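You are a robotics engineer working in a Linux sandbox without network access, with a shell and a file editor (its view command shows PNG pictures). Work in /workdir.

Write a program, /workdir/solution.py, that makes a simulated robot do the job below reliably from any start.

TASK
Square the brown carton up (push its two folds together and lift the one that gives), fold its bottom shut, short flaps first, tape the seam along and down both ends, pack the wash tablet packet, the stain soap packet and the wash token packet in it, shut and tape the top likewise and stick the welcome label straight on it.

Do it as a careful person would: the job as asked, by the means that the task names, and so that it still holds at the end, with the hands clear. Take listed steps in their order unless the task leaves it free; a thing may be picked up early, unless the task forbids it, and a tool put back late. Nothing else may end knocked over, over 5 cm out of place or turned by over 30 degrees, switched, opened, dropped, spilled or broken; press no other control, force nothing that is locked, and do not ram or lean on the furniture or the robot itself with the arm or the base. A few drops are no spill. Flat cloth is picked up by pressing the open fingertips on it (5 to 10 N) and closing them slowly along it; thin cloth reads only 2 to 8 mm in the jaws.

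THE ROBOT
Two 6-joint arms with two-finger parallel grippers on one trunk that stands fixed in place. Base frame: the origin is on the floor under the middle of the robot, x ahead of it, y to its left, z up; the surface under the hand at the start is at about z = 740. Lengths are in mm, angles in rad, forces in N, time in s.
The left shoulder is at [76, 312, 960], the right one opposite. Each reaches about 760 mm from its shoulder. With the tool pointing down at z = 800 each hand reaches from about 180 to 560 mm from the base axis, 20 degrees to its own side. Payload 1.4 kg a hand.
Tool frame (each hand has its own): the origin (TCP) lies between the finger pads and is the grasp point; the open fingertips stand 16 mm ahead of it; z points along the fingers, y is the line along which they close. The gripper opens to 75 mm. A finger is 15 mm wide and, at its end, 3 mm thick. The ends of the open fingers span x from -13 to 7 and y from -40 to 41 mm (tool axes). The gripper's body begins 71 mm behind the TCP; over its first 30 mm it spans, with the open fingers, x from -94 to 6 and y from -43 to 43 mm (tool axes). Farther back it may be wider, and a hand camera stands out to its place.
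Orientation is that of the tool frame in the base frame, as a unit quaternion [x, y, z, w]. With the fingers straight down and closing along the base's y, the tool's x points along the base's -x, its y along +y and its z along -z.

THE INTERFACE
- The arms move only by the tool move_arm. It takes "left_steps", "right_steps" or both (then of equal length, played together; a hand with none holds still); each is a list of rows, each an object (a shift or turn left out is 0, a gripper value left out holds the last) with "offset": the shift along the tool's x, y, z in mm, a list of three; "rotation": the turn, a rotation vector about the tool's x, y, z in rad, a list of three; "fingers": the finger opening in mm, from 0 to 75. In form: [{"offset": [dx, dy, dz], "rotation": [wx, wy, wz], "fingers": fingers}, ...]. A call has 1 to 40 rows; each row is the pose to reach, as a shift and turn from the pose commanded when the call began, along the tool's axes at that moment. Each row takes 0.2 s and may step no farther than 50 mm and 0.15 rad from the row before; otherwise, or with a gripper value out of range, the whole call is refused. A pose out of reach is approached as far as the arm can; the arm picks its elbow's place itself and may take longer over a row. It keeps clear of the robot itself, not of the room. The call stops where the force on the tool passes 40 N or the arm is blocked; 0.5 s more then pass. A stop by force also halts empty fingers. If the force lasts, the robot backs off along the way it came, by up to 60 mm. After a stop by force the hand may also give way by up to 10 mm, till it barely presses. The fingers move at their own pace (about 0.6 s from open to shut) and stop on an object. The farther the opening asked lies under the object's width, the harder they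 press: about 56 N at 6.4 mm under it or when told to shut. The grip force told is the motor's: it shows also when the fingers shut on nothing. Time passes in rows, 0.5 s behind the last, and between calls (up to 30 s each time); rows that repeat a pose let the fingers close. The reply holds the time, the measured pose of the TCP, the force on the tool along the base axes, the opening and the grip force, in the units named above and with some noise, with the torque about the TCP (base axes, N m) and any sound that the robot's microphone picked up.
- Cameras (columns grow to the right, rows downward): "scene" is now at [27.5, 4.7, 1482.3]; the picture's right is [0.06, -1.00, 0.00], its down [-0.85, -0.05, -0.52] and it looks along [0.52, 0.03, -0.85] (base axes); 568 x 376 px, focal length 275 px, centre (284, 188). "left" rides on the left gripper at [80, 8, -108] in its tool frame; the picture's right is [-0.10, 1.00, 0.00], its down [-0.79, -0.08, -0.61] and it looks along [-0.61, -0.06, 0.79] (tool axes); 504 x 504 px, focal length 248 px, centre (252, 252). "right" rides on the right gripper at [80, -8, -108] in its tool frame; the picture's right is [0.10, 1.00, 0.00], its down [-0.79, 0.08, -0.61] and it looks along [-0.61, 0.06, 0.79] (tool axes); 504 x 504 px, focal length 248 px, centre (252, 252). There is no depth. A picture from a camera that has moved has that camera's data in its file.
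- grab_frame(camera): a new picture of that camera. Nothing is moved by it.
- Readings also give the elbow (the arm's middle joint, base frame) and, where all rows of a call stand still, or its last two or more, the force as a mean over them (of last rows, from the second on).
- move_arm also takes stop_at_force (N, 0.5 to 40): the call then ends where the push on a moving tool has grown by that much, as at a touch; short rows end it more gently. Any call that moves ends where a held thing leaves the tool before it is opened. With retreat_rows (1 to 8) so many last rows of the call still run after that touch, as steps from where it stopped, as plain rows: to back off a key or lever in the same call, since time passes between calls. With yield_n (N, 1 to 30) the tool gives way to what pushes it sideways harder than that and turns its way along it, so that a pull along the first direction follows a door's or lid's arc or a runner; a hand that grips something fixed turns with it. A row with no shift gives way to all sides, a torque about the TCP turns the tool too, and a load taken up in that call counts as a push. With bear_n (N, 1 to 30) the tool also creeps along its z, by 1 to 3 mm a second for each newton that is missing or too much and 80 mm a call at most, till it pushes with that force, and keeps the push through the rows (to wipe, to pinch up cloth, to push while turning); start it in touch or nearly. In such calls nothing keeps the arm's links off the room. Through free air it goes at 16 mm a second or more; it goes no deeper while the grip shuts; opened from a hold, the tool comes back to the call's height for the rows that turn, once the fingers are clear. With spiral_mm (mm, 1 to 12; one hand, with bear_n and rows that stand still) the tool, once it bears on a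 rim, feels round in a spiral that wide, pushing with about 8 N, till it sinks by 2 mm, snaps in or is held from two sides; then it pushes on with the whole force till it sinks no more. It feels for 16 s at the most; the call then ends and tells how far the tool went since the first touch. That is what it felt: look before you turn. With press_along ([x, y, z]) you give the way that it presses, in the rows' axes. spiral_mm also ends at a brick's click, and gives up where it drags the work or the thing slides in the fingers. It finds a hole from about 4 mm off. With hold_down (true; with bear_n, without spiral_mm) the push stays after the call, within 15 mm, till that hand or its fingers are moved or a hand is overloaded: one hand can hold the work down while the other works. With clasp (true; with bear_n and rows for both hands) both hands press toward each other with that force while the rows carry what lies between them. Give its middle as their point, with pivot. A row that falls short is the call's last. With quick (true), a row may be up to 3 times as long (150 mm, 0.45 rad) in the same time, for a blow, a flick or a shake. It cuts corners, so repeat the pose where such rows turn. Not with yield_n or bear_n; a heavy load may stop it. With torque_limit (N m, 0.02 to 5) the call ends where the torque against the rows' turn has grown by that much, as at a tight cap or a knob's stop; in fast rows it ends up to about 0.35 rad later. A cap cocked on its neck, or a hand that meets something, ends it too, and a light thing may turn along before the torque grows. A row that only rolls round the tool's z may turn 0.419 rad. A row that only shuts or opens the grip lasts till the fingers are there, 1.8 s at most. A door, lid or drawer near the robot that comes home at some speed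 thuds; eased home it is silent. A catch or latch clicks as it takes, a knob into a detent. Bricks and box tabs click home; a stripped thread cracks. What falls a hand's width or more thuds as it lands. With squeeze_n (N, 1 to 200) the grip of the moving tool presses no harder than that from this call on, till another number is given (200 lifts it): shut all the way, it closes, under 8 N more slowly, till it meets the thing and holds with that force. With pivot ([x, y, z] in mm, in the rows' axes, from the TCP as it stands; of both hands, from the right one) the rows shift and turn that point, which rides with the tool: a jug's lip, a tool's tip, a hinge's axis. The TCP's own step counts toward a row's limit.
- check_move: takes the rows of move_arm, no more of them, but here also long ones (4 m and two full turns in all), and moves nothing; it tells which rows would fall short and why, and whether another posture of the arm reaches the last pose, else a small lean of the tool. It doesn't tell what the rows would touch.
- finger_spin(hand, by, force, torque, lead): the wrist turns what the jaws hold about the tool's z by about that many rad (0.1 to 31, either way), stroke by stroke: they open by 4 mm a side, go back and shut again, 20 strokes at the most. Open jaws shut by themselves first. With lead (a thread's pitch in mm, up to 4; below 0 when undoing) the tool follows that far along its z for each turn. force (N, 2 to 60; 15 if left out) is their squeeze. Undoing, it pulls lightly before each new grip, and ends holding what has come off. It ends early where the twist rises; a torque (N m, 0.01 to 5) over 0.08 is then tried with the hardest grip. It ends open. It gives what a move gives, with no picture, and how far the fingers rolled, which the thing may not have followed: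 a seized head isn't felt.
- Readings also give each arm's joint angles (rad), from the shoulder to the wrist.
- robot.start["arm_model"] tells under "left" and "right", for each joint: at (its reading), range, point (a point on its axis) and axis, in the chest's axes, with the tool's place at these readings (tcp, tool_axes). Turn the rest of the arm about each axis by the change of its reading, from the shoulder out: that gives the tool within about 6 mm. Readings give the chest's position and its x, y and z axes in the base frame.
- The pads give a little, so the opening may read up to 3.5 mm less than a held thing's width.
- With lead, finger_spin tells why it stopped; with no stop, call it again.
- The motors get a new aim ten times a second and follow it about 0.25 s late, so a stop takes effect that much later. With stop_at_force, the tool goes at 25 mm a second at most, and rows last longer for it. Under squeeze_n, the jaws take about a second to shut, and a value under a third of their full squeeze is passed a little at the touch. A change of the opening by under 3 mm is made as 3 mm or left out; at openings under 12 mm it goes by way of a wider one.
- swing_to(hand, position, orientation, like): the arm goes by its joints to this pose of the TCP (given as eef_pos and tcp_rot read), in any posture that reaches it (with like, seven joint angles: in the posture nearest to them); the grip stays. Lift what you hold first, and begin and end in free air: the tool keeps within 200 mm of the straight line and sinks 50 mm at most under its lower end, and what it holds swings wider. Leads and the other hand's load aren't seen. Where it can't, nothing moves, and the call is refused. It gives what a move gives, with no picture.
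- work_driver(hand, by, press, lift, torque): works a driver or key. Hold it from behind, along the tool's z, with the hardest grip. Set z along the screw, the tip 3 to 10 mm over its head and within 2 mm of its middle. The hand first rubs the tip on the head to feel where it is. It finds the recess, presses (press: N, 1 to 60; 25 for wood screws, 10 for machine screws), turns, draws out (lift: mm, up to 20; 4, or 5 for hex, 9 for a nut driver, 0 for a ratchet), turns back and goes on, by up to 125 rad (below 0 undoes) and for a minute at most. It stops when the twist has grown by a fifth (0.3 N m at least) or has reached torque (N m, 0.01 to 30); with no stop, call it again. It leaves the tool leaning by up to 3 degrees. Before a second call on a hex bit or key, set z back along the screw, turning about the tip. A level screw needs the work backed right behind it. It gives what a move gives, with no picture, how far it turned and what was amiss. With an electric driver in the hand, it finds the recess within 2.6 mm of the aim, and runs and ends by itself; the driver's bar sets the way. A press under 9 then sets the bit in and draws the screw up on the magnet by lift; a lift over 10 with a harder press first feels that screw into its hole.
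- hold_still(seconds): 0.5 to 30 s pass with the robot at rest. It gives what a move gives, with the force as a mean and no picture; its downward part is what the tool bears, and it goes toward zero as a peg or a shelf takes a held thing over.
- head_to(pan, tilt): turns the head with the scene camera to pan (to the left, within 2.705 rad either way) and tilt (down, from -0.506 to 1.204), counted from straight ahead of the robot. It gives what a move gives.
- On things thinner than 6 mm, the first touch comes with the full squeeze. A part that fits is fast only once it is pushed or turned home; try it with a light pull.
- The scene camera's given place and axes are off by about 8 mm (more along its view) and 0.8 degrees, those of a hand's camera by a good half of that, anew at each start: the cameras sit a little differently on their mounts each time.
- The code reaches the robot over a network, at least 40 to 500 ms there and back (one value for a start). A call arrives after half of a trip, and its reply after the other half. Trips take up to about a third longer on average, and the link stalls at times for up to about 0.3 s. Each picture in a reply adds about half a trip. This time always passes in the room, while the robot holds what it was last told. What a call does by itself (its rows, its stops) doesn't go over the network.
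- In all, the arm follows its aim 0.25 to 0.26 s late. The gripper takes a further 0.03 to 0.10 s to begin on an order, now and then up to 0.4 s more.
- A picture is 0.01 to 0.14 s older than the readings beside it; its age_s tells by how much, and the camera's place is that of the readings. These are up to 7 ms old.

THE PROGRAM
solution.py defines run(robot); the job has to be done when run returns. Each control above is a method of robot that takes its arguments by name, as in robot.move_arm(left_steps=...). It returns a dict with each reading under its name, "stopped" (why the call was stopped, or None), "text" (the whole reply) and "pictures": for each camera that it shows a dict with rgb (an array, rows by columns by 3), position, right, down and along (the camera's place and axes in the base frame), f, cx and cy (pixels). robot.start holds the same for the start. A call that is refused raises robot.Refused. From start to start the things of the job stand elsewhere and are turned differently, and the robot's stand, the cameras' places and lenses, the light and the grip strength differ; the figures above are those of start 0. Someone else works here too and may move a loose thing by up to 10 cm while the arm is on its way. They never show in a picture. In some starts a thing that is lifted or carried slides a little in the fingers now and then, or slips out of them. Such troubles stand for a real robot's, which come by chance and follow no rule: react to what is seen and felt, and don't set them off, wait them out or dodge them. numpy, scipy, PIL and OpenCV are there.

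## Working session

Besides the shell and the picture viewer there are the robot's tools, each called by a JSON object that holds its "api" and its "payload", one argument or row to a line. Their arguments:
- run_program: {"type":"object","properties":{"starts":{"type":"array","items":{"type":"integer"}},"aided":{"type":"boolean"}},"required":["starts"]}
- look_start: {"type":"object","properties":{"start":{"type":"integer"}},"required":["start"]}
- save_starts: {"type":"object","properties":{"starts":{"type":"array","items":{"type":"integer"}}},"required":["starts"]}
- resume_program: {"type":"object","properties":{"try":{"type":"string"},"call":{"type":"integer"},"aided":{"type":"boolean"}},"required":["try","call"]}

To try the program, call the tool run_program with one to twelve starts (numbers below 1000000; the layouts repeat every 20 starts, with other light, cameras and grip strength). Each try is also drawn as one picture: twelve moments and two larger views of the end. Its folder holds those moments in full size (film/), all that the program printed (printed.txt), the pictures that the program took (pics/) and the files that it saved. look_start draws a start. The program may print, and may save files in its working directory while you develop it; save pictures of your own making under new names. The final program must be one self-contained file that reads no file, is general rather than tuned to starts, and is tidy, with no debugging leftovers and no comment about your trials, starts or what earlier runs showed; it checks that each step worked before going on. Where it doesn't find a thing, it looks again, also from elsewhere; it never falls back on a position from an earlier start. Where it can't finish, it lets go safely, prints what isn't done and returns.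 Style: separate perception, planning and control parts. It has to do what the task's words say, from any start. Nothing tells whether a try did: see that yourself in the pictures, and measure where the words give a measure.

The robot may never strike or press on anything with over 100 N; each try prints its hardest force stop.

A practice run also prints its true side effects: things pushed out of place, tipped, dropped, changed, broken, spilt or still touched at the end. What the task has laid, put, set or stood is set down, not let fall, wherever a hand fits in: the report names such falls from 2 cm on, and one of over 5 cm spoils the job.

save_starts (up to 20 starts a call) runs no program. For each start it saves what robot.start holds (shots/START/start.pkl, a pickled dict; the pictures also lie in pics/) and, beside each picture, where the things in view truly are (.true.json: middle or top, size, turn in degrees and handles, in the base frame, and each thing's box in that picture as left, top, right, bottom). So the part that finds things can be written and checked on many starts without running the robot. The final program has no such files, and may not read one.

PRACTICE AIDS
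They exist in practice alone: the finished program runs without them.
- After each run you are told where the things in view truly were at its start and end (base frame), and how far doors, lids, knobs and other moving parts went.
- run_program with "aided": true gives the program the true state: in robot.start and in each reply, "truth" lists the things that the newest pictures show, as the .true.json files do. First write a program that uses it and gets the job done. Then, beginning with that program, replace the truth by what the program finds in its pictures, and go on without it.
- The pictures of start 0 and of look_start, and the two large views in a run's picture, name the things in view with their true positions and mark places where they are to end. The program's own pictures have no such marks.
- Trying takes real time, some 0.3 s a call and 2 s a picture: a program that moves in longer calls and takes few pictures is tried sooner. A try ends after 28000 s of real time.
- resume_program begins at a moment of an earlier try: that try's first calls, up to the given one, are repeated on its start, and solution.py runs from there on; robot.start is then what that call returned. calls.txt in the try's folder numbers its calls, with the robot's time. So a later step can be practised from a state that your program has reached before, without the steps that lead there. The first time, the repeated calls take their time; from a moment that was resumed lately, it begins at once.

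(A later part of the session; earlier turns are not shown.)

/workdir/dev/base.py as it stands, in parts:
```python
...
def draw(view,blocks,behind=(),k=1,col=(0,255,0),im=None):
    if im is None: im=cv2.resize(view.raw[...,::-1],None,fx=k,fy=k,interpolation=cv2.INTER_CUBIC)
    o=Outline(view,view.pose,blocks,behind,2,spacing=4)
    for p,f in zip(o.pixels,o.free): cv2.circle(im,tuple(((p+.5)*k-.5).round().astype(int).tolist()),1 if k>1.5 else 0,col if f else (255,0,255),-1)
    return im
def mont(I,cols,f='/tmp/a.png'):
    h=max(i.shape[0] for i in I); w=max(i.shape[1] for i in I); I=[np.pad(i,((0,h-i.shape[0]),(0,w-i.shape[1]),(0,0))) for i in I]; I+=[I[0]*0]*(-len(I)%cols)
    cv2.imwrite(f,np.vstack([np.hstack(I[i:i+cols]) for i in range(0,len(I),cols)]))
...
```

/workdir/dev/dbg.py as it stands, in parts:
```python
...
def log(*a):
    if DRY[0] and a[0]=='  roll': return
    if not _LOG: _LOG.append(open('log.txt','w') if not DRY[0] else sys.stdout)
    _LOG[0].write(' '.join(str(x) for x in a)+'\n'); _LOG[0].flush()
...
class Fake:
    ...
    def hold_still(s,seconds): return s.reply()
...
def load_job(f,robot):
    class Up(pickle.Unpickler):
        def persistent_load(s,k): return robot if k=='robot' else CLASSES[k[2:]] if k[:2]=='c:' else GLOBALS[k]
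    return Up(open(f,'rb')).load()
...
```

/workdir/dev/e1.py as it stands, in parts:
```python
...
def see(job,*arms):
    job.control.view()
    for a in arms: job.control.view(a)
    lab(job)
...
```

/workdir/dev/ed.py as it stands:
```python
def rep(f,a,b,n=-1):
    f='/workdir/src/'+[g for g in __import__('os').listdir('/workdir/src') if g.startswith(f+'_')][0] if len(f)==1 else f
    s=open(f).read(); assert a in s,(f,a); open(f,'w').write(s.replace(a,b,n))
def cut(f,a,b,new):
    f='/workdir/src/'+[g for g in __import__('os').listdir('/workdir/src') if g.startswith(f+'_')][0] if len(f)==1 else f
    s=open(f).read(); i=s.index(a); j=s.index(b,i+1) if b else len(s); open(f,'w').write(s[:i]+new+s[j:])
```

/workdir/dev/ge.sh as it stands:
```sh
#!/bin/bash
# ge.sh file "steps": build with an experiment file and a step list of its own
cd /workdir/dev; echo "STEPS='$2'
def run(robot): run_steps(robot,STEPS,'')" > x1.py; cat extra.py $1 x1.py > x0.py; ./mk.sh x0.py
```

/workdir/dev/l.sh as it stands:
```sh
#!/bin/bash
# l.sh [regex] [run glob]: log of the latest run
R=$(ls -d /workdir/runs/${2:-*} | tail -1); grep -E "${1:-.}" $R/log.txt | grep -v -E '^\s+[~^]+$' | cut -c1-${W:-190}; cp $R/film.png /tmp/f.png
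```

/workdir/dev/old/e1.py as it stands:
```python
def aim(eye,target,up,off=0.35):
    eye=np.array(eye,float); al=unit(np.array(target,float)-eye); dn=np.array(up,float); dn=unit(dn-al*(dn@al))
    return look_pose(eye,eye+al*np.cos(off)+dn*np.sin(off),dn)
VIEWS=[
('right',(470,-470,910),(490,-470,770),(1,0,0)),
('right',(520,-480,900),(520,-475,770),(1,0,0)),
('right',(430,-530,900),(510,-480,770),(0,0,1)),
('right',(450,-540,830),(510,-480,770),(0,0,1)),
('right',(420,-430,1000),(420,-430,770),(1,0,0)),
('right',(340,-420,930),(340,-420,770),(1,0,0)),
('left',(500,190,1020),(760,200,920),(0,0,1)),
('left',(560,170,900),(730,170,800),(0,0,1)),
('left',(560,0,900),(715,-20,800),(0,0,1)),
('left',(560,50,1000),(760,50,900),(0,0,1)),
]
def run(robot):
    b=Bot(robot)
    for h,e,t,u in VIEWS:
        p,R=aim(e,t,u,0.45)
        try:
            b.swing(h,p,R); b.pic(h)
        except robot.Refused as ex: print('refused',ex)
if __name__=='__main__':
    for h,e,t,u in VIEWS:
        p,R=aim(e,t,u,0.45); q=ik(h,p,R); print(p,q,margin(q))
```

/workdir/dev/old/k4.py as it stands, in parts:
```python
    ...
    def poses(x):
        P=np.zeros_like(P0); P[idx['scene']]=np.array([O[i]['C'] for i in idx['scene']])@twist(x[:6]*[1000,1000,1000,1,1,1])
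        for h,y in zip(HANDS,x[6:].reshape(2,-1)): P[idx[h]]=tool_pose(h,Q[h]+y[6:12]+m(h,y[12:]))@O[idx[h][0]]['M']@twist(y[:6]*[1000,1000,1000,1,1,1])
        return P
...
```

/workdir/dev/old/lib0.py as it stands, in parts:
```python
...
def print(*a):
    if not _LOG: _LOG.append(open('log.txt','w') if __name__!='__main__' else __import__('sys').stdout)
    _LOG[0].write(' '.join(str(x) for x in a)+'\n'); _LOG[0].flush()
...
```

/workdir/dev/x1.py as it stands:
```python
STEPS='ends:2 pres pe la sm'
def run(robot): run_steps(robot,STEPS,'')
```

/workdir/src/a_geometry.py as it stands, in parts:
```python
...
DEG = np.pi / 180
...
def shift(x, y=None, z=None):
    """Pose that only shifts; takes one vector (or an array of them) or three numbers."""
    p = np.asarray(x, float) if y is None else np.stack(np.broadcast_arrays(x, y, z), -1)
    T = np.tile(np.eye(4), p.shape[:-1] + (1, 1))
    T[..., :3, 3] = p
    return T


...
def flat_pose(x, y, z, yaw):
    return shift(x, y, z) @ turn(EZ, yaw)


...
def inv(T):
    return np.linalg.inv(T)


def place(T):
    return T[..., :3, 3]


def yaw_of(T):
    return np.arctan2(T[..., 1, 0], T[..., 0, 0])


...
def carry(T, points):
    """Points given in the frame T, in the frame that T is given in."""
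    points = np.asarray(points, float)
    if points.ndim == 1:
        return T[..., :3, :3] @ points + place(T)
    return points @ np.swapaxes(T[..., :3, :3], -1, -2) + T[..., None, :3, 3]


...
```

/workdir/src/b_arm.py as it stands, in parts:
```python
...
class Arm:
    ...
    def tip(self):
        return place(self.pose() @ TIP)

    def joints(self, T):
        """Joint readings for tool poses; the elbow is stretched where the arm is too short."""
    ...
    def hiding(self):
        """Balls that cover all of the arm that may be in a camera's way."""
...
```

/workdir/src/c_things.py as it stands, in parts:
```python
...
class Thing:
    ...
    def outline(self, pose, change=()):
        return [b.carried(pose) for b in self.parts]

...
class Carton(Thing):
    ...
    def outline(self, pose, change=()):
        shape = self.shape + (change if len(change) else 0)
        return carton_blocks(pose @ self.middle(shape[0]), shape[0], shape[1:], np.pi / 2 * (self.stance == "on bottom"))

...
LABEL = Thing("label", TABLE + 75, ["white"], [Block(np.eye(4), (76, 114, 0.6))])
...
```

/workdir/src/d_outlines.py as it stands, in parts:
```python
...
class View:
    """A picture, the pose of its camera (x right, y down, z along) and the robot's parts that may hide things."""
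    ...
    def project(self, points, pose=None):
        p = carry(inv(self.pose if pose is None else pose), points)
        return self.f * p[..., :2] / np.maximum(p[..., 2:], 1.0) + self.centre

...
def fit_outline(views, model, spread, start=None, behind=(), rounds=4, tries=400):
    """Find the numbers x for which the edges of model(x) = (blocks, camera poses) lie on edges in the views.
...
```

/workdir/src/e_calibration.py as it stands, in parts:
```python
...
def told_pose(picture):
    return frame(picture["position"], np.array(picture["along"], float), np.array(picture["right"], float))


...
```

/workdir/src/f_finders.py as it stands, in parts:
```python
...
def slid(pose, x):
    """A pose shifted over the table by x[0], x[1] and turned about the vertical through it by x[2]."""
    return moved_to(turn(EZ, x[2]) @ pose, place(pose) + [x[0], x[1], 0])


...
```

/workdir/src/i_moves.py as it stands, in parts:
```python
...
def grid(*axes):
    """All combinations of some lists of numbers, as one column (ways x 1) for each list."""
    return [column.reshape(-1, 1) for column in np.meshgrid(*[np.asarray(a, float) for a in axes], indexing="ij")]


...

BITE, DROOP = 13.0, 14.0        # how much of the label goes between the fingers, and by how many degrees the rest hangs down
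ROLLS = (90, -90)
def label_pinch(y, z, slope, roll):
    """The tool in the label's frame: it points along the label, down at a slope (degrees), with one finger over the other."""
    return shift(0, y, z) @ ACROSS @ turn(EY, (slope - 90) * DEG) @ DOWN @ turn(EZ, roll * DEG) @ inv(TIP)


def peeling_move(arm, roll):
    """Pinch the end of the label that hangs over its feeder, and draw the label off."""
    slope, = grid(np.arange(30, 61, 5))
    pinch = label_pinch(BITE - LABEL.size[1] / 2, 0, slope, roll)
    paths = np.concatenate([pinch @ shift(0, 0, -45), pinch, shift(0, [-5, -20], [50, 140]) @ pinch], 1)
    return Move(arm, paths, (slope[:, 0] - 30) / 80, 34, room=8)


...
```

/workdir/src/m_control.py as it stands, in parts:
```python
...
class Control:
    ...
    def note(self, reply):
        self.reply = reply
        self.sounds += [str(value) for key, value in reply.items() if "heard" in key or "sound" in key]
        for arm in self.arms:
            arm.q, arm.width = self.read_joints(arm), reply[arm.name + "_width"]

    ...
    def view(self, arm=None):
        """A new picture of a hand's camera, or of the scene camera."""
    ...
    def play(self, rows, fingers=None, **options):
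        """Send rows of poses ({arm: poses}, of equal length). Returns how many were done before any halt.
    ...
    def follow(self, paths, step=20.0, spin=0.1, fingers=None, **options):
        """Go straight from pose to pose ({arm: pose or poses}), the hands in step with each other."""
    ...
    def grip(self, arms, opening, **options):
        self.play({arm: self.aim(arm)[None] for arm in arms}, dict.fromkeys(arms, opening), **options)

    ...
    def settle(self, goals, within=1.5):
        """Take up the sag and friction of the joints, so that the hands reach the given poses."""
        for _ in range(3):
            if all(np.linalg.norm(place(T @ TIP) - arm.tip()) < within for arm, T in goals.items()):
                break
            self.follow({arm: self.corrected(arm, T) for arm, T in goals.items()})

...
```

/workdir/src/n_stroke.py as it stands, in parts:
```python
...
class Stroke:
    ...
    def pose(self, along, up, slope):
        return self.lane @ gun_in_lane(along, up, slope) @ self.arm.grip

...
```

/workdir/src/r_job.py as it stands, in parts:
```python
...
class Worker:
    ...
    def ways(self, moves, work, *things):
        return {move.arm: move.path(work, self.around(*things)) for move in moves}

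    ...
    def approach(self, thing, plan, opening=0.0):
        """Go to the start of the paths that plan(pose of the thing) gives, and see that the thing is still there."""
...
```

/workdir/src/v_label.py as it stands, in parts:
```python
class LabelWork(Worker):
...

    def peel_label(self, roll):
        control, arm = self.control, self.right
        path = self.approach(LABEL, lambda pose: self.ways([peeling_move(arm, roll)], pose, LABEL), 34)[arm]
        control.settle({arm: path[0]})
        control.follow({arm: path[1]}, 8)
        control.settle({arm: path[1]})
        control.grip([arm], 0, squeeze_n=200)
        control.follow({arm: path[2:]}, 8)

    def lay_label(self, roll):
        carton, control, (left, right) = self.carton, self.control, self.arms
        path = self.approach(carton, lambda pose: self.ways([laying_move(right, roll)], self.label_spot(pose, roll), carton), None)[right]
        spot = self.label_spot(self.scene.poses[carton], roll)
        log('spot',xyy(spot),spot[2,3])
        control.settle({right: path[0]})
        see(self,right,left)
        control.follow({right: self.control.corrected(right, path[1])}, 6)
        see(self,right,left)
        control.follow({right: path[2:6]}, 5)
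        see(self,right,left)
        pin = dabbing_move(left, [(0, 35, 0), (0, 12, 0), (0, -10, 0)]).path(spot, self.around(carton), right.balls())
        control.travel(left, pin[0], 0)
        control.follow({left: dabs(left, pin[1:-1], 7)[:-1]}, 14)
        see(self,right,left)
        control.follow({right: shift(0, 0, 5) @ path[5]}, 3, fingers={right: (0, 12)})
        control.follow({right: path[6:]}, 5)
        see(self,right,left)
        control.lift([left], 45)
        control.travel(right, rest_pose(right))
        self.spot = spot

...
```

```bash
cd /workdir/dev; sed -n 125,185p ../src/f_finders.py; cat > t9.py <<'E'
from base import *
import json
job=load_job(glob.glob('/workdir/runs/087_start12/ck_pe_*.pkl')[0],None)[0]
P=job.scene.poses[LABEL]; d='/workdir/runs/087_start12/pics/'
I=[cv2.imread(d+f) for f in('729_right.png','738_right.png')]
s=cv2.imread(d+'728_scene.png'); I.append(cv2.resize(s[100:226,330:456],None,fx=4,fy=4,interpolation=cv2.INTER_CUBIC))
mont(I,3)
E
python3 t9.py
```

```text
def find(views, thing, table, behind=(), last=None):
    """Pose, change of shape and mark of a thing, which is sought by its colours and where it was last; None if not seen."""
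    guesses = []
    if last is not None:
        spots = carry(last, thing.balls()[:, :3])
        views = sorted(views, key=lambda view: -view.shows(spots, behind).mean().round(1))
        guesses.append(last)
    rough = rough_poses(views[0], thing, table, behind)
    for overlap, pose in rough[:3]:
        if last is not None:
            pose = pose @ turn(EZ, wrap(yaw_of(pose) - yaw_of(last), thing.period) - yaw_of(pose) + yaw_of(last))
        elif isinstance(thing, Carton):
            pose = bottom_first(views[0], pose)
        elif thing is LABEL and pose[0, 1] < 0:
            pose = pose @ turn(EZ, np.pi)
        if overlap > max(0.3, rough[0][0] - 0.12) and not any(np.less(gap_between(pose, g), (12, 0.15)).all() for g in guesses):
            guesses.append(pose)
    mark, pose, change = max([refine(views, thing, pose, behind) for pose in guesses], key=lambda fit: fit[0], default=(0, 0, 0))
    return (pose, change, mark) if mark > 1.35 else None


def bottom_first(view, flat):
    """The flat carton's pose with x toward the fold that gives: its top layer is slit a short wall's width from the other."""
    def slit_darkness(pose):
        points = carry(pose, [((SHORT - LONG) / 2 + dx, y, 9) for dx in range(-14, 15, 2) for y in (-110, -90, -70, 70, 90, 110)])
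        tones = tone(view.sample(view.rgb, view.project(points)))[:, 0].reshape(-1, 6)
        return (np.median(tones, 0) - tones.min(0)) @ view.shows(points, ROBOT_BLOCKS).reshape(-1, 6).all(0)
    return max((flat, flat @ turn(EZ, np.pi)), key=slit_darkness)


def level_frame(scene_view, hand_views, poses):
    """Settle heights and slopes, which rays alone leave open, by the things that lie on the table.

    Returns a correction of all poses, a further one of the scene camera, and the things' poses.
    """
    things, middle = list(poses), shift(450, 0, TABLE)

    def unpack(x):
        common = middle @ twist(np.r_[0, 0, x[:3], 0]) @ inv(middle)
        return common, twist(x[3:9]), {t: slid(poses[t], d) for t, d in zip(things, x[9:].reshape(-1, 3))}

    def model(x, count):
        common, camera, placed = unpack(x)
        cameras = [common @ v.pose for v in hand_views] + [common @ scene_view.pose @ camera]
        return [b for t in things for b in t.outline(placed[t])], cameras[:count]

    def together(y):
        return np.r_[y[:3], np.zeros(6), np.tile([y[3], y[4], 0], len(things))]

    rough, _, _ = fit_outline(hand_views, lambda y: model(together(y), len(hand_views)), [8, 0.015, 0.015, 5, 5], rounds=2, tries=100)
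    spread = np.r_[8, 0.015, 0.015, 5, 5, 8, 0.01, 0.01, 0.01, np.tile([8, 8, 0.1], len(things))]
    x, _, _ = fit_outline(hand_views + [scene_view], lambda x: model(x, None), spread, together(rough), rounds=4, tries=30)
    return unpack(x)
```

View /tmp/a.png

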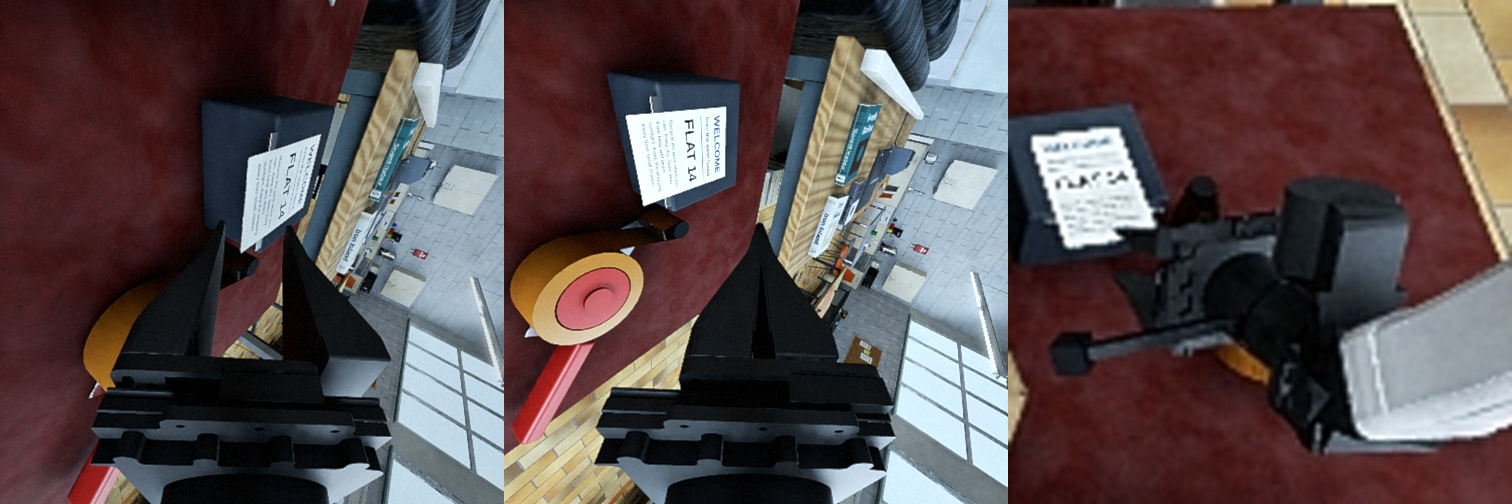

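```bash
cd /workdir/dev; W=170 ./l.sh . '086*' | grep -v box | sed -n 1,30p; sed -n '/^ *\(709\|71[0-9]\|73[0-9]\)/p' ../runs/087_start12/calls.txt | cut -c1-260 | tail -12; cat ../src/b_arm.py | sed -n 1,126p
```

```text
time 1094.3 [(0, 1094.3, np.float64(0.6)), (279, 1109.3, np.float64(403.1)), (296, 1081.7, np.float64(431.4))]
RESUMED /workdir/runs/072_start12/ck_ends:2_638.pkl
STEP peel
   #639 t1097 l [474 -82 967] lag [-2  2 -1] F [-5  2 -2] w 0.0 m0.40
   #640 t1100 r [ 466 -233  841] lag [ 1 -3  1] F [ 1 -1  0] w 33.9 m0.45
SEE #642 label 1.89 [ 541 -220  -81] err [-6.1  3.8  1. ]
   #643 t1102 r [ 462 -233  841] lag [ 0 -1 -1] F [1 0 0] w 33.9 m0.42
   #644 t1103 r [ 497 -229  815] lag [-2 -2  0] F [-2  0  0] w 33.9 m0.55
   #645 t1104 r [ 500 -226  816] lag [ 0 -1  1] F [0 0 0] w 33.9 m0.55
   #646 t1105 r [ 499 -226  815] lag [1 1 1] F [-1  0  2] w 33.9 m0.55
   #647 t1106 r [ 499 -228  816] lag [2 0 2] F [-1  0  3] w 33.9 m0.54
   L {'centre': [547.0, -224.0, 815.0], 'size': [76.0, 114.0, 0.0], 'yaw': -82.0, 'tilt': 0, 'foot_top_z': [814.0, 816.0]}
   #651 t1107 r [ 503 -226  826] lag [ 6  2 12] F [-3  0  3] w 0.0 m0.54
   L {'centre': [550.0, -224.0, 825.0], 'size': [76.0, 114.0, 0.0], 'yaw': -81.0, 'tilt': 0, 'foot_top_z': [815.0, 835.0]}
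   #655 t1109 r [ 497 -226  835] lag [1 1 0] F [ 3  0 -2] w 0.0 m0.54
   L {'centre': [542.0, -224.0, 830.0], 'size': [76.0, 114.0, 0.0], 'yaw': -81.0, 'tilt': 11, 'foot_top_z': [815.0, 845.0]}
   #659 t1111 r [ 492 -227  862] lag [-1  0 -3] F [ 0  0 -1] w 0.0 m0.54
   L {'centre': [534.0, -225.0, 843.0], 'size': [76.0, 114.0, 0.0], 'yaw': -82.0, 'tilt': 30, 'foot_top_z': [815.0, 871.0]}
   #663 t1113 r [ 486 -227  908] lag [ 0  2 -2] F [ 0  0 -1] w 0.0 m0.54
   L {'centre': [519.0, -227.0, 876.0], 'size': [76.0, 114.0, 0.0], 'yaw': -82.0, 'tilt': 47, 'foot_top_z': [836.0, 916.0]}
   #667 t1115 r [ 478 -229  952] lag [-1  1 -3] F [ 0  0 -1] w 0.0 m0.55
   L {'centre': [511.0, -227.0, 920.0], 'size': [76.0, 114.0, 0.0], 'yaw': -81.0, 'tilt': 47, 'foot_top_z': [880.0, 960.0]}
CK peel 671
   cpu 1
709 1210.5 s move_arm
710 1219.1 s move_arm
711 1227.7 s move_arm
712 1233.9 s move_arm
713 1234.0 s grab_frame
714 1234.2 s grab_frame
715 1239.0 s move_arm
716 1239.2 s grab_frame
717 1239.3 s grab_frame
718 1239.5 s grab_frame
719 1240.6 s hold_still
# ======================================================================================================================
# Models: the arms
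# ======================================================================================================================

DOWN = turn(EY, np.pi)
TIP = shift(0, 0, 16)                       # the fingertips in the tool frame
WRIST = np.array([-44, 0, -166.3])          # where the last two axes meet, in the tool frame
UPPER_ARM, FOREARM, FOREARM_BEND, WRIST_LINK = 264.0, np.hypot(245, 60), np.arctan2(60, 245), 74.0
JOINT_LOW = np.array([-2.583, -1.536, 0.035, -1.536, 0.035, -2.059])
JOINT_HIGH = np.array([3.019, 2.059, 3.054, 1.536, 3.107, 2.059])
JOINT_STIFFNESS = np.array([80, 80, 80, 10, 10, 10]) * 1000.0      # N mm / rad
OPEN = 75.0
NOTHING = np.zeros((0, 4))


def joint_margin(q):
    """How far (rad) a posture is from the joints' stops, from stretching the elbow and from folding the hand to the arm."""
    return np.min([np.minimum(q - JOINT_LOW, JOINT_HIGH - q).min(-1), (q[..., 2] - FOREARM_BEND - 0.25) / 2,
                   3.7 - q[..., 2] - q[..., 3]], 0)


def within_limits(q, margin=0.02):
    q = np.clip(q, JOINT_LOW + margin, JOINT_HIGH - margin)
    q[..., 2] = np.maximum(q[..., 2], FOREARM_BEND + 0.15 + 3 * margin)
    return q


def finger_balls(opening):
    """Points on the two wedge-shaped fingers, in the tool frame."""
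    level, back, thick = [-45, -42, -32, -27, -20, -5, 16], [-98, -98, -68, -58, -45, -28, -7], [36, 34, 28, 25, 20, 10, 3]
    rows = []
    for z in (16, 8, 0, -8, -17, -26, -34, -42):
        x0, t = np.interp(z, level, back), np.interp(z, level, thick)
        for x in np.linspace(x0, 7, int((7 - x0) / 20) + 2):
            rows += [(x, s * (opening / 2 + y), z, 0) for s in (-1, 1) for y in ((0, t) if opening > 8 else (t,))]
    return np.array(rows)


class Arm:
    """One arm: where its links lie for given joint readings, and what is known of its present state."""
    holding, grip = None, HERE      # the thing in its fingers, and the tool's pose in that thing's frame

    def __init__(self, name):
        self.name, self.side = name, 1 if name == "left" else -1
        self.base, self.zero = shift(60, 300 * self.side, 960), np.zeros(6)     # zero: true joint angles less readings
        self.camera = np.eye(4)                                                 # the hand's camera in the tool frame
        self.q, self.width, self.other = np.zeros(6), OPEN, None

    def links(self, q):
        """Frames at the six joints and at the TCP."""
        s, q = self.side, np.moveaxis(q + self.zero, -1, 0)
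        steps = [self.base @ turn(EZ, -s * q[0]), shift(20, 0, 0) @ turn(EY, q[1]),
                 shift(0, 0, UPPER_ARM) @ turn(EY, q[2] - np.pi / 2), shift(245, 0, 60) @ turn(EY, q[3] - np.pi / 2),
                 shift(0, 0, -WRIST_LINK) @ turn(EX, s * (q[4] - np.pi / 2)), turn(EZ, s * q[5]), DOWN @ shift(-WRIST)]
        return list(itertools.accumulate(steps, np.matmul))

    def pose(self, q=None):
        return self.links(self.q if q is None else q)[-1]

    def tip(self):
        return place(self.pose() @ TIP)

    def joints(self, T):
        """Joint readings for tool poses; the elbow is stretched where the arm is too short."""
        T = inv(self.base) @ T
        w = carry(T, WRIST)
        azimuth = np.arctan2(w[..., 1], w[..., 0])
        R = turn(EZ, -azimuth) @ T @ DOWN
        sway = np.arcsin(np.clip(-R[..., 1, 2], -1, 1))
        pitch, roll = np.arctan2(R[..., 0, 2], R[..., 2, 2]), np.arctan2(R[..., 1, 0], R[..., 1, 1])
        out = np.hypot(w[..., 0], w[..., 1]) - 20 + WRIST_LINK * np.sin(pitch)
        up = w[..., 2] + WRIST_LINK * np.cos(pitch)
        bend = np.arccos(np.clip((out ** 2 + up ** 2 - UPPER_ARM ** 2 - FOREARM ** 2) / (2 * UPPER_ARM * FOREARM), -1, 1))
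        shoulder = np.arctan2(out, up) - np.arctan2(FOREARM * np.sin(bend), UPPER_ARM + FOREARM * np.cos(bend))
        elbow, s = bend + FOREARM_BEND, self.side
        return np.stack([-s * azimuth, shoulder, elbow, wrap(pitch + np.pi - shoulder - elbow),
                         s * sway + np.pi / 2, s * roll], -1) - self.zero

    def margin(self, T):
        return joint_margin(self.joints(T))

    def strain(self, q, force, at):
        """By how much the soft joints give while the tool point `at` exerts the force."""
        links, s = self.links(q), self.side
        axes = np.stack([L[..., :3, :3] @ a for L, a in zip(links, [-s * EZ, EY, EY, EY, s * EX, s * EZ])], -2)
        levers = carry(links[6], at)[..., None, :] - np.stack([place(L) for L in links[:6]], -2)
        return np.sum(axes * np.cross(levers, np.asarray(force, float)[..., None, :]), -1) / JOINT_STIFFNESS

    def sag(self, q):
        """By how much the joints give under the weight of what the hand holds."""
        return self.strain(q, self.holding.weight * EZ, place(inv(self.grip))) if self.holding else 0.0

    def pressing(self, T, force, at=place(TIP)):
        """The command under which the arm rests at T while its tool point `at` exerts the force."""
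        q = self.joints(T)
        return self.pose(q + self.strain(q, force, at))

    def hand_balls(self, opening=None, load=None):
        """Fingers, rack, motor, camera and load as rows of x, y, z, radius in the tool frame."""
        opening = self.width if opening is None else opening
        if load is None:
            load = carry_balls(inv(self.grip), self.holding.hull()) if self.holding else NOTHING
        half = 31 + 0.375 * opening
        rack = [(x, y, -58, 16) for x in np.linspace(-82, -9, 4) for y in np.linspace(-half, half, 5)]
        body = [(x, y, -86, 16) for x in (-78, -44, -10) for y in (-26, 0, 26)]
        motor = [(-44, 0, z, 31) for z in np.linspace(-100, -170, 4)]
        camera = [(x, 8 * self.side, z, r) for x, z, r in ((84, -120, 22), (56, -112, 14), (32, -104, 14), (10, -100, 14))]
        return np.r_[finger_balls(opening), rack + body + motor + camera, load]

    def balls(self, q=None, hand=None):
        """Hand, wrist and forearm in a posture, as balls in the base frame."""
        links = self.links(self.q if q is None else q)
        forearm = np.array([(x, 0, 60 * min(1, x / 70), 36) for x in (0, 60, 120, 180, 245)])
        wrist = np.array([(0, 0, 0, 42), (35, 0, -40, 34), (50, 0, -74, 33), (78, 0, -74, 33)], float)
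        return np.concatenate([carry_balls(links[6], self.hand_balls() if hand is None else hand),
                               carry_balls(links[3], wrist), carry_balls(links[2], forearm)], -2)

    def hiding(self):
        """Balls that cover all of the arm that may be in a camera's way."""
        links, balls = self.links(self.q), self.balls()
        upper = np.array([(0, 0, z, 44) for z in np.linspace(-20, UPPER_ARM, 8)])
        fore = np.array([(x, 0, 60 * min(1, x / 70), 40) for x in (30, 90, 150, 210)])
        balls[:, 3] = np.maximum(balls[:, 3] + 4, 11)
        return np.r_[balls, carry_balls(links[1], upper), carry_balls(links[2], fore)]
```

```bash
cd /workdir/dev; cat ../src/d_outlines.py | sed -n 1,181p; ls ../runs/086_start12/pics/*.png | sed 's/.*\///' | tr '\n' ' '
```

```text
# ======================================================================================================================
# Perception: fitting outlines to pictures
# ======================================================================================================================


def tone(rgb):
    """Brightness, redness and yellowness on scales that light and shade only shift."""
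    r, g, b = np.moveaxis(np.log(rgb + 12), -1, 0)
    return np.stack([0.2 * (r + g + b), r - g, g - b], -1)


class View:
    """A picture, the pose of its camera (x right, y down, z along) and the robot's parts that may hide things."""

    def __init__(self, picture, pose, hiding):
        self.pose = pose
        self.hiding = hiding[np.linalg.norm(hiding[:, :3] - place(pose), axis=1) > hiding[:, 3] + 25]
        self.f, self.centre = picture["f"], np.array([picture["cx"], picture["cy"]]) - 0.5
        self.raw = np.ascontiguousarray(picture["rgb"], np.uint8)
        self.rgb = cv2.GaussianBlur(self.raw.astype(np.float32), (0, 0), 0.7)
        self.size = np.array(self.rgb.shape[1::-1])

    def put(self, pose):
        """Correct the camera's pose."""
        self.hiding, self.pose = carry_balls(pose @ inv(self.pose), self.hiding), pose

    def project(self, points, pose=None):
        p = carry(inv(self.pose if pose is None else pose), points)
        return self.f * p[..., :2] / np.maximum(p[..., 2:], 1.0) + self.centre

    def rays(self, pixels):
        pixels = np.asarray(pixels, float)
        return np.concatenate([(pixels - self.centre) / self.f, np.ones_like(pixels[..., :1])], -1)

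    def on_level(self, pixels, z):
        """Where the rays through pixels meet a level plane."""
        rays = self.rays(pixels) @ self.pose[:3, :3].T
        return place(self.pose) + rays * (z - self.pose[2, 3]) / np.minimum(rays[..., 2:], -1e-3)

    def tones(self):
        return tone(self.rgb)

    def hidden(self):
        """Mask of the pixels that the robot may cover."""
        mask = np.zeros(self.size[::-1], np.uint8)
        p = carry(inv(self.pose), self.hiding[:, :3])
        for pixel, ball, radius in zip(self.project(self.hiding[:, :3]), p, self.hiding[:, 3]):
            if ball[2] > radius and np.abs(pixel).max() < 2000:
                size = self.f * radius / ball[2] * (np.linalg.norm(ball) / ball[2]) ** 0.5
                cv2.circle(mask, pixel.round().astype(int).tolist(), int(size), 1, -1)
        return mask > 0

    def sample(self, image, pixels):
        uv = np.asarray(pixels, np.float32).reshape(len(pixels), -1, 2)
        found = cv2.remap(np.asarray(image, np.float32), uv[..., 0], uv[..., 1], cv2.INTER_LINEAR, borderMode=cv2.BORDER_REPLICATE)
        return found.reshape(np.shape(pixels)[:-1] + image.shape[2:])

    def shows(self, points, blocks=(), pose=None, border=4):
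        """Which points lie in the picture, hidden neither by the robot nor by the blocks."""
        pose = self.pose if pose is None else pose
        uv, eye = self.project(points, pose), place(pose)
        seen = ((uv > border) & (uv < self.size - border)).all(-1) & ((points - eye) @ pose[:3, 2] > 20)
        reach = np.linalg.norm(points - eye, axis=-1)
        balls = carry(pose @ inv(self.pose), self.hiding[:, :3]) - eye
        depth = unit(points - eye) @ balls.T
        seen &= ~(((balls ** 2).sum(1) - depth ** 2 < self.hiding[:, 3] ** 2) & (depth > 0) & (depth < reach[:, None])).any(1)
        return seen & ~pierced(blocks, eye, points, 1 - 1.0 / reach)


def pierced(blocks, eye, points, until):
    """Which of the rays from the eye toward the points enter a block before the fraction `until` of their way."""
    hit = np.zeros(len(points), bool)
    for block in blocks:
        start, way = carry(inv(block.pose), eye), (points - eye) @ block.pose[:3, :3] + 1e-9
        half = np.maximum(block.half - 0.1, 0.05)
        a, b = (-half - start) / way, (half - start) / way
        enter, leave = np.minimum(a, b).max(1), np.maximum(a, b).min(1)
        hit |= (enter < leave) & (enter < until) & (leave > 0)
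    return hit


def rim_points(block, eye, spacing):
    """Points on the edges that outline a block as seen from the eye, and the ways of those edges, in its own frame."""
    eye, points, ways = carry(inv(block.pose), eye), [], []
    for a in range(3):
        b, c = (a + 1) % 3, (a + 2) % 3
        count = int(2 * block.half[a] / spacing)
        for s, t in itertools.product((-1, 1), repeat=2):
            if count and (s * eye[b] > block.half[b]) != (t * eye[c] > block.half[c]):
                p = np.zeros((count, 3))
                p[:, a] = (np.arange(count) + 0.5 - count / 2) * 2 * block.half[a] / count
                p[:, b], p[:, c] = s * block.half[b], t * block.half[c]
                points.append(p)
                ways.append(np.tile(np.eye(3)[a], (count, 1)))
    return (np.concatenate(points), np.concatenate(ways)) if points else (np.zeros((0, 3)),) * 2


class Outline:
    """Sample points on the visible edges of blocks in one view, and how edge-like the picture is across each."""

    def __init__(self, view, pose, blocks, behind, reach, spacing=6.0):
        self.view, eye = view, place(pose)
        rims = [rim_points(b, eye, max(4.0, spacing * np.linalg.norm(place(b.pose) - eye) / view.f)) for b in blocks]
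        self.owner = np.concatenate([np.full(len(p), i) for i, (p, _) in enumerate(rims)])
        local, ways = (np.concatenate(part) for part in zip(*rims))
        self.local = local / np.array([b.half for b in blocks])[self.owner]
        poses = np.array([b.pose for b in blocks])[self.owner]
        points, ways = self.points(blocks), np.einsum("nij,nj->ni", poses[:, :3, :3], ways)
        out = unit(np.cross(points - eye, ways))
        out *= np.sign(np.sum(out * (points - place(poses)), 1))[:, None]
        keep = view.shows(points, list(blocks) + list(behind) + ROBOT_BLOCKS[:1], pose)
        self.owner, self.local, points, ways, out = (a[keep] for a in (self.owner, self.local, points, ways, out))
        self.pixels = view.project(points, pose)
        along = unit(view.project(points + ways, pose) - self.pixels + 1e-9)
        self.normals = along[:, ::-1] * [1, -1]
        self.normals *= np.sign(np.sum(self.normals * (view.project(points + out, pose) - self.pixels), 1))[:, None]
        self.free = ~pierced(blocks, eye, points + 5 * out, 1.6)
        self.at = self.likely = np.zeros((0, 2 * reach + 1))
        if keep.any():
            steps = np.arange(-reach - 2, reach + 3)[:, None] * self.normals[:, None]
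            rgb = np.mean([view.sample(view.rgb, (self.pixels + k * along)[:, None] + steps) for k in (-1.5, 0, 1.5)], 0)
            slope = np.linalg.norm(rgb[:, 2:] - rgb[:, :-2], axis=-1)
            before, here, after = slope[:, :-2], slope[:, 1:-1], slope[:, 2:]
            peak = (here >= before) & (here > after) & (here > 4)
            self.at = np.arange(-reach, reach + 1) + peak * (after - before) / (2 * np.maximum(2 * here - before - after, 1e-6))
            inner, outer = tone(rgb[:, :-4]), tone(rgb[:, 4:])
            contrast = np.sum((inner - outer) ** 2, -1)
            self.likely = peak * contrast / (contrast + 0.2 ** 2)

    def points(self, blocks):
        poses, halves = np.array([b.pose for b in blocks])[self.owner], np.array([b.half for b in blocks])[self.owner]
        return np.einsum("nij,nj->ni", poses[:, :3, :3], self.local * halves) + place(poses)

    def offsets(self, blocks, pose):
        """How far the samples move across their edges when blocks and camera take other poses."""
        return np.sum((self.view.project(self.points(blocks), pose) - self.pixels) * self.normals, 1)


def fit_outline(views, model, spread, start=None, behind=(), rounds=4, tries=400):
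    """Find the numbers x for which the edges of model(x) = (blocks, camera poses) lie on edges in the views.

    x is expected within `spread` of zero. Returns x, its information matrix and the share of the outline that was found.
    """
    spread = np.asarray(spread, float)
    x = np.zeros(len(spread)) if start is None else start / spread
    rng = np.random.default_rng(0)
    for n in range(rounds):
        searching = n == 0 and tries > 0
        reach = 40 if searching else 12 if n == 1 else 6
        blocks, poses = model(x * spread)
        outlines = [Outline(v, T, blocks, behind, reach) for v, T in zip(views, poses)]
        likely, at = np.concatenate([o.likely for o in outlines]), np.concatenate([o.at for o in outlines])
        if len(at) < 8:
            return x * spread, np.diag(spread ** -2), 0.0
        weight = np.where(np.concatenate([o.free for o in outlines]), 1.0, 0.35)
        J = []
        for dx in 0.01 * np.eye(len(x)):
            blocks, poses = model((x + dx) * spread)
            J.append(100 * np.concatenate([o.offsets(blocks, T) for o, T in zip(outlines, poses)]))
        J = np.array(J).T
        best = np.argsort(-likely, 1)[:, :7 if searching else 3]
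        likely, at = np.take_along_axis(likely, best, 1), np.take_along_axis(at, best, 1)
        steps = np.r_[np.zeros((1, len(x))), rng.normal(size=(tries if searching else 0, len(x))) - x]
        for blur in (6, 4, 3, 2, 1.5, 1) if searching else (3, 2, 1.2, 0.8, 0.8)[max(0, n - 1):]:
            for _ in range(3):
                miss = at - (steps @ J.T)[..., None]
                match = likely * np.exp(-0.5 * (miss / blur) ** 2)
                share = match / (match.sum(-1, keepdims=True) + 0.15) * weight[:, None] / (4 * blur ** 2)
                H = (J.T * share.sum(-1)[:, None, :]) @ J + np.eye(len(x))
                pull = (share * miss).sum(-1) @ J - (x + steps)
                steps = steps + np.linalg.solve(H, pull[..., None])[..., 0]
            score = match.max(-1) @ weight - ((x + steps) ** 2).sum(1)
            order = np.argsort(-score)[:max(1, len(steps) // 3)]
            steps, H, match = steps[order], H[order], match[order]
        x = x + steps[0]
    found = np.sum((match[0].max(-1) > 0.15) & (weight == 1)) / max(8, np.sum(weight == 1))
    return x * spread, H[0] / np.outer(spread, spread), found


707_scene.png 708_right.png 714_scene.png 715_right.png 716_left.png 718_scene.png 719_right.png 720_left.png 722_scene.png 723_right.png 724_left.png 726_scene.png 727_right.png 728_left.png 730_scene.png 731_right.png 732_left.png 734_scene.png 735_right.png 736_left.png 
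```

```bash
cd /workdir/dev; cat >> base.py <<'E'
import json
def pic(f):
    d=json.load(open(f.replace('.png','.json'))); d=d.get('camera',d) if isinstance(d.get('camera'),dict) else d
    return dict(d,rgb=cv2.imread(f)[...,::-1])
def view_of(job,f):
    c=job.control; p=pic(f); n=f.split('_')[-1][:-4]
    if n=='scene': return View(p,c.scene_camera,np.concatenate([a.hiding() for a in c.arms]))
    a=getattr(c,n); a.q=c.nominal[a].joints(told_pose(p)@inv(c.nominal[a].camera))
    return View(p,a.pose()@a.camera,np.concatenate([a.hiding() for a in c.arms]))
E
cat ../runs/086_start12/pics/715_right.json | head -c 600; cat > t9.py <<'E'
from base import *
job=load_job(glob.glob('/workdir/runs/086_start12/ck_peel*.pkl')[0],None)[0]
P=job.scene.poses[LABEL]; T=flat_pose(547,-224.3,815.3,-82*DEG); d='/workdir/runs/086_start12/pics/'; I=[]; R=job.right
for f,w in(('708',34),('715',34),('719',0)):
    R.width=w; v=view_of(job,d+f+'_right.png')
    x,H,s=fit_outline([v],lambda x:(LABEL.outline(shift(0,0,x[3])@slid(P,x)),[v.pose]),[8,8,.1,8],tries=200); Q=shift(0,0,x[3])@slid(P,x)
    print(f,place(Q)-place(T),(yaw_of(Q)-yaw_of(T))/DEG,s,np.sqrt(np.diag(np.linalg.inv(H))),R.tip())
    im=draw(v,LABEL.outline(Q),k=2)
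    for p in v.project(carry(R.pose(),[(x,s*w/2,16) for x in(-7,7) for s in(-1,1)])): cv2.circle(im,((p+.5)*2).astype(int).tolist(),2,(0,0,255),-1)
    I.append(im[100:700,250:800])
mont(I,3)
E
python3 t9.py
```

```text
{"position": [386.7, -165.4, 884.9], "right": [0.5882, 0.159, 0.793], "down": [-0.3146, -0.8583, 0.4054], "along": [0.745, -0.488, -0.4548], "f": 248.2, "cx": 252.0, "cy": 252.0, "age_s": 0.097}708 [-1.3  3.5 -3.2] 0.9658311013778211 1.0 [1.5 0.4 0.  0.8] [ 465.4 -231.9  840.2]
715 [-0.6  1.7 -4. ] 0.6344831071031588 0.9803921568627451 [1.3 0.4 0.  0.6] [ 499.  -225.7  814.7]
719 [7.5 8.5 3.9] 0.7377246350290008 0.7358490566037735 [1.6 0.4 0.  0.8] [ 502.8 -224.5  824.7]
```

View /tmp/a.png

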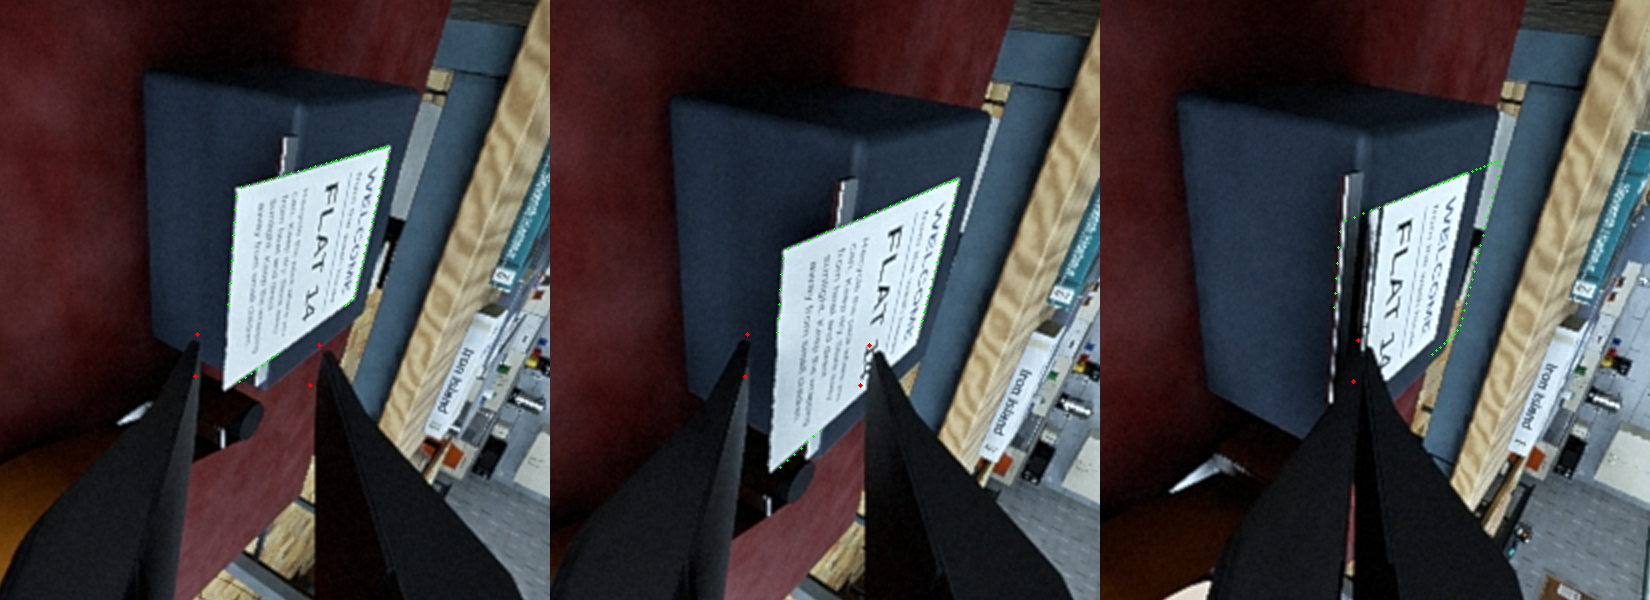

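```bash
cd /workdir/dev; cat >> e1.py <<'E'
def shake(job):
    c,R=job.control,job.right
    p=job.approach(LABEL,lambda pose:job.ways([peeling_move(R,job.roll)],pose,LABEL),34)[R]
    for w in (34,34,20,20):
        c.grip([R],w); c.settle({R:p[0]}); c.grip([R],0,squeeze_n=200); c.note(c.robot.hold_still(seconds=.5)); log(R.tip())
    c.grip([R],24); c.settle({R:p[0]}); c.play({R:np.array([c.aim(R)]*8)},{R:(24,0)})
    c.grip([R],24); c.settle({R:p[0]}); c.grip([R],0,squeeze_n=6)
E
./ge.sh e1.py "pres shake"; ./l.sh CK
```

```text
CK pres 660
CK pe 673
CK la 703
CK sm 719
```

{"api": "resume_program", "payload": {
  "try": "087_start12",
  "call": 660,
  "aided": true
}}

```text
start 12: the program ran to its end; ended at 1154 s after 22 calls; force stops 0; side effects: none; picture: runs/088_start12/film.png
truly, at the start (base frame, mm): brown carton middle [425.0, 180.0, 742.0], turned -101.0 degrees; wash tablet packet middle [461.0, 400.0, 758.0], turned -92.0 degrees; brown carton inside top [381.0, 189.0, 818.0], turned -101.0 degrees; stain soap packet middle [345.0, 424.0, 755.0], turned 143.0 degrees; wash token packet middle [207.0, 299.0, 755.0], turned 116.0 degrees; welcome label middle [547.0, -224.0, 815.0], turned -82.0 degrees; brown carton back bottom flap middle [308.0, 50.0, 751.0], turned to 0.0 degrees (shut 90.0, open 0.0); brown carton left bottom flap middle [348.0, 231.0, 748.0], turned to 0.0 degrees (shut 90.0, open 0.0); brown carton back wall middle [395.0, 33.0, 751.0], turned to 178.0 degrees (shut 90.0, open 0.0); brown carton front bottom flap middle [338.0, 197.0, 742.0], turned to 0.0 degrees (shut 90.0, open 0.0); brown carton left wall middle [432.0, 214.0, 748.0], turned to 2.0 degrees (shut 90.0, open 0.0); brown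 carton back top flap middle [482.0, 15.0, 751.0], turned to 0.0 degrees (shut 90.0, open 0.0); brown carton left top flap middle [515.0, 197.0, 748.0], turned to 0.0 degrees (shut 90.0, open 0.0); brown carton front top flap middle [512.0, 162.0, 742.0], turned to 0.0 degrees (shut 90.0, open 0.0); leaflet middle [676.0, 176.0, 873.0], turned -105.0 degrees
truly, at the end (base frame, mm): brown carton middle [461.0, 5.0, 792.0], turned -77.0 degrees; welcome label middle [547.0, -224.0, 815.0], turned -82.0 degrees; brown carton left wall middle [361.0, 94.0, 792.0], turned to 88.2 degrees (shut 90.0, open 0.0); brown carton left top flap middle [371.0, 57.0, 839.0], turned to 90.0 degrees (shut 90.0, open 0.0); label feeder middle [573.0, -220.0, 777.0], turned -82.0 degrees; brown carton right top flap middle [402.0, -87.0, 839.0], turned to 90.0 degrees (shut 90.0, open 0.0); brown carton front top flap middle [424.0, -4.0, 843.0], turned to 90.3 degrees (shut 90.0, open 0.0); brown carton back top flap middle [350.0, -26.0, 843.0], turned to 90.2 degrees (shut 90.0, open 0.0); red tape gun middle [435.0, -409.0, 769.0], turned 53.0 degrees; brown carton back wall middle [312.0, -34.0, 792.0], turned to 91.8 degrees (shut 90.0, open 0.0); leaflet middle [676.0, 176.0, 873.0], turned -105.0 degrees
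truly, parts that move: brown carton back bottom flap turns from 90 (shut) to 0 (open) degrees: 0 at the start, 0 to 0 on the way, 0 at the end; brown carton left bottom flap turns from 90 (shut) to 0 (open) degrees: 0 at the start, 0 to 0 on the way, 0 at the end; brown carton back wall turns from 90 (shut) to 0 (open) degrees: 178 at the start, 91.8 to 178 on the way, 91.8 at the end; brown carton front bottom flap turns from 90 (shut) to 0 (open) degrees: 0 at the start, 0 to 0 on the way, 0 at the end; brown carton left wall turns from 90 (shut) to 0 (open) degrees: 2 at the start, 2 to 88.2 on the way, 88.2 at the end; brown carton back top flap turns from 90 (shut) to 0 (open) degrees: 0 at the start, 0 to 90.3 on the way, 90.2 at the end; brown carton left top flap turns from 90 (shut) to 0 (open) degrees: 0 at the start, 0 to 90 on the way, 90 at the end; brown carton front top flap turns from 90 (shut) to 0 (open) degrees: 0 at the start, 0 to 90.3 on the way, 90.3 at the end
```

```bash
cd /workdir/dev; W=100 ./l.sh | grep -v box | head -40
```

```text
time 1128.2 [(0, 1128.2, np.float64(0.5)), (102, 1144.0, np.float64(136.0)), (107, 1109.3, np.float6
RESUMED /workdir/runs/087_start12/ck_pres_660.pkl
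STEP shake
   #661 t1132 r [ 463 -230  839] lag [-1  1 -2] F [0 1 2] w 33.9 m0.43
SEE #663 label 1.91 [ 541 -223  -81] err [-6.1  1.5  0.7]
   #664 t1133 r [ 463 -230  839] lag [-1  1 -1] F [0 0 0] w 33.9 m0.43
   #665 t1134 r [ 462 -236  841] lag [ 1  0 -1] F [ 1  0 -2] w 33.9 m0.43
   #666 t1135 r [ 461 -234  841] lag [1 1 0] F [0 0 1] w 33.9 m0.42
   #667 t1136 r [ 461 -235  842] lag [1 0 0] F [ 0 -1  0] w 0.0 m0.42
[ 461.2 -234.7  841.4]
   #669 t1138 r [ 461 -235  841] lag [1 0 0] F [ 0  0 -1] w 33.9 m0.42
   #670 t1139 r [ 461 -235  841] lag [1 0 0] F [0 0 0] w 0.0 m0.42
[ 461.  -234.5  841.4]
   #672 t1141 r [ 461 -234  841] lag [1 1 0] F [0 0 0] w 20.1 m0.42
   #673 t1142 r [ 461 -234  841] lag [1 1 0] F [0 1 0] w 0.0 m0.42
[ 460.9 -234.4  841.3]
   #675 t1144 r [ 461 -234  841] lag [ 0  1 -1] F [-1 -1  0] w 20.1 m0.42
   #676 t1145 r [ 461 -235  841] lag [1 0 0] F [0 0 0] w 0.0 m0.42
[ 460.9 -234.6  841.2]
   #678 t1147 r [ 461 -235  841] lag [ 0  0 -1] F [1 0 0] w 24.0 m0.42
   #679 t1150 r [ 460 -235  841] lag [-1  0  0] F [-1  0  0] w 0.0 m0.42
   #680 t1150 r [ 460 -234  841] lag [-1  0  0] F [0 1 1] w 24.0 m0.41
   #681 t1152 r [ 460 -235  842] lag [0 0 0] F [-1  0  0] w 0.0 m0.42
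CK shake 682
   cpu 0
```

```bash
cd /workdir/dev; python3 - <<'E'
from ed import *
rep('f','''def find(views, thing, table''','''def sighted(view, thing, pose):
    """A thing's pose as a hand's camera sees it from close by, or None. Its height is left free to take up the hand's own error."""
    def moved(x):
        return shift(0, 0, x[3]) @ slid(pose, x)

    x, _, share = fit_outline([view], lambda x: (thing.outline(moved(x)), [view.pose]), [8, 8, 0.1, 6], tries=200)
    return moved(x) if share > 0.8 else None


def find(views, thing, table''')
rep('i','BITE, DROOP = 13.0, 14.0','BITE, DROOP = 16.0, 14.0')
rep('i','''    slope, = grid(np.arange(30, 61, 5))
    pinch = label_pinch(BITE - LABEL.size[1] / 2, 0, slope, roll)''','''    slope, = grid(np.arange(15, 56, 5))
    pinch = label_pinch(BITE - LABEL.size[1] / 2, -0.3 * BITE * np.tan(slope * DEG), slope, roll)''')
rep('i','(slope[:, 0] - 30) / 80, 34, room=8)','(slope[:, 0] - 15) / 80, 34, room=8)')
cut('v','    def peel_label','    def lay_label','''    def peel_label(self, roll):
        control, arm = self.control, self.right
        path = self.approach(LABEL, lambda pose: self.ways([peeling_move(arm, roll)], pose, LABEL), 34)[arm]
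        label = self.scene.poses[LABEL]
        path = inv(label) @ path
        for pose in path[:2]:
            control.follow({arm: label @ pose}, 8)
            seen = sighted(control.view(arm), LABEL, label)
            label = label if seen is None else seen
            log('sighted',seen is not None,place(label),yaw_of(label)/DEG)
            control.settle({arm: label @ pose}, 1.2)
        see(self,arm)
        control.follow({arm: [control.aim(arm)] * 5}, fingers={arm: (34, 6)}, squeeze_n=200)
        see(self,arm)
        control.grip([arm], 0)
        see(self,arm)
        control.follow({arm: label @ path[2:]}, 8)

''')
E
./ge.sh e1.py "pres pe la sm"
```

```text
(no output)
```

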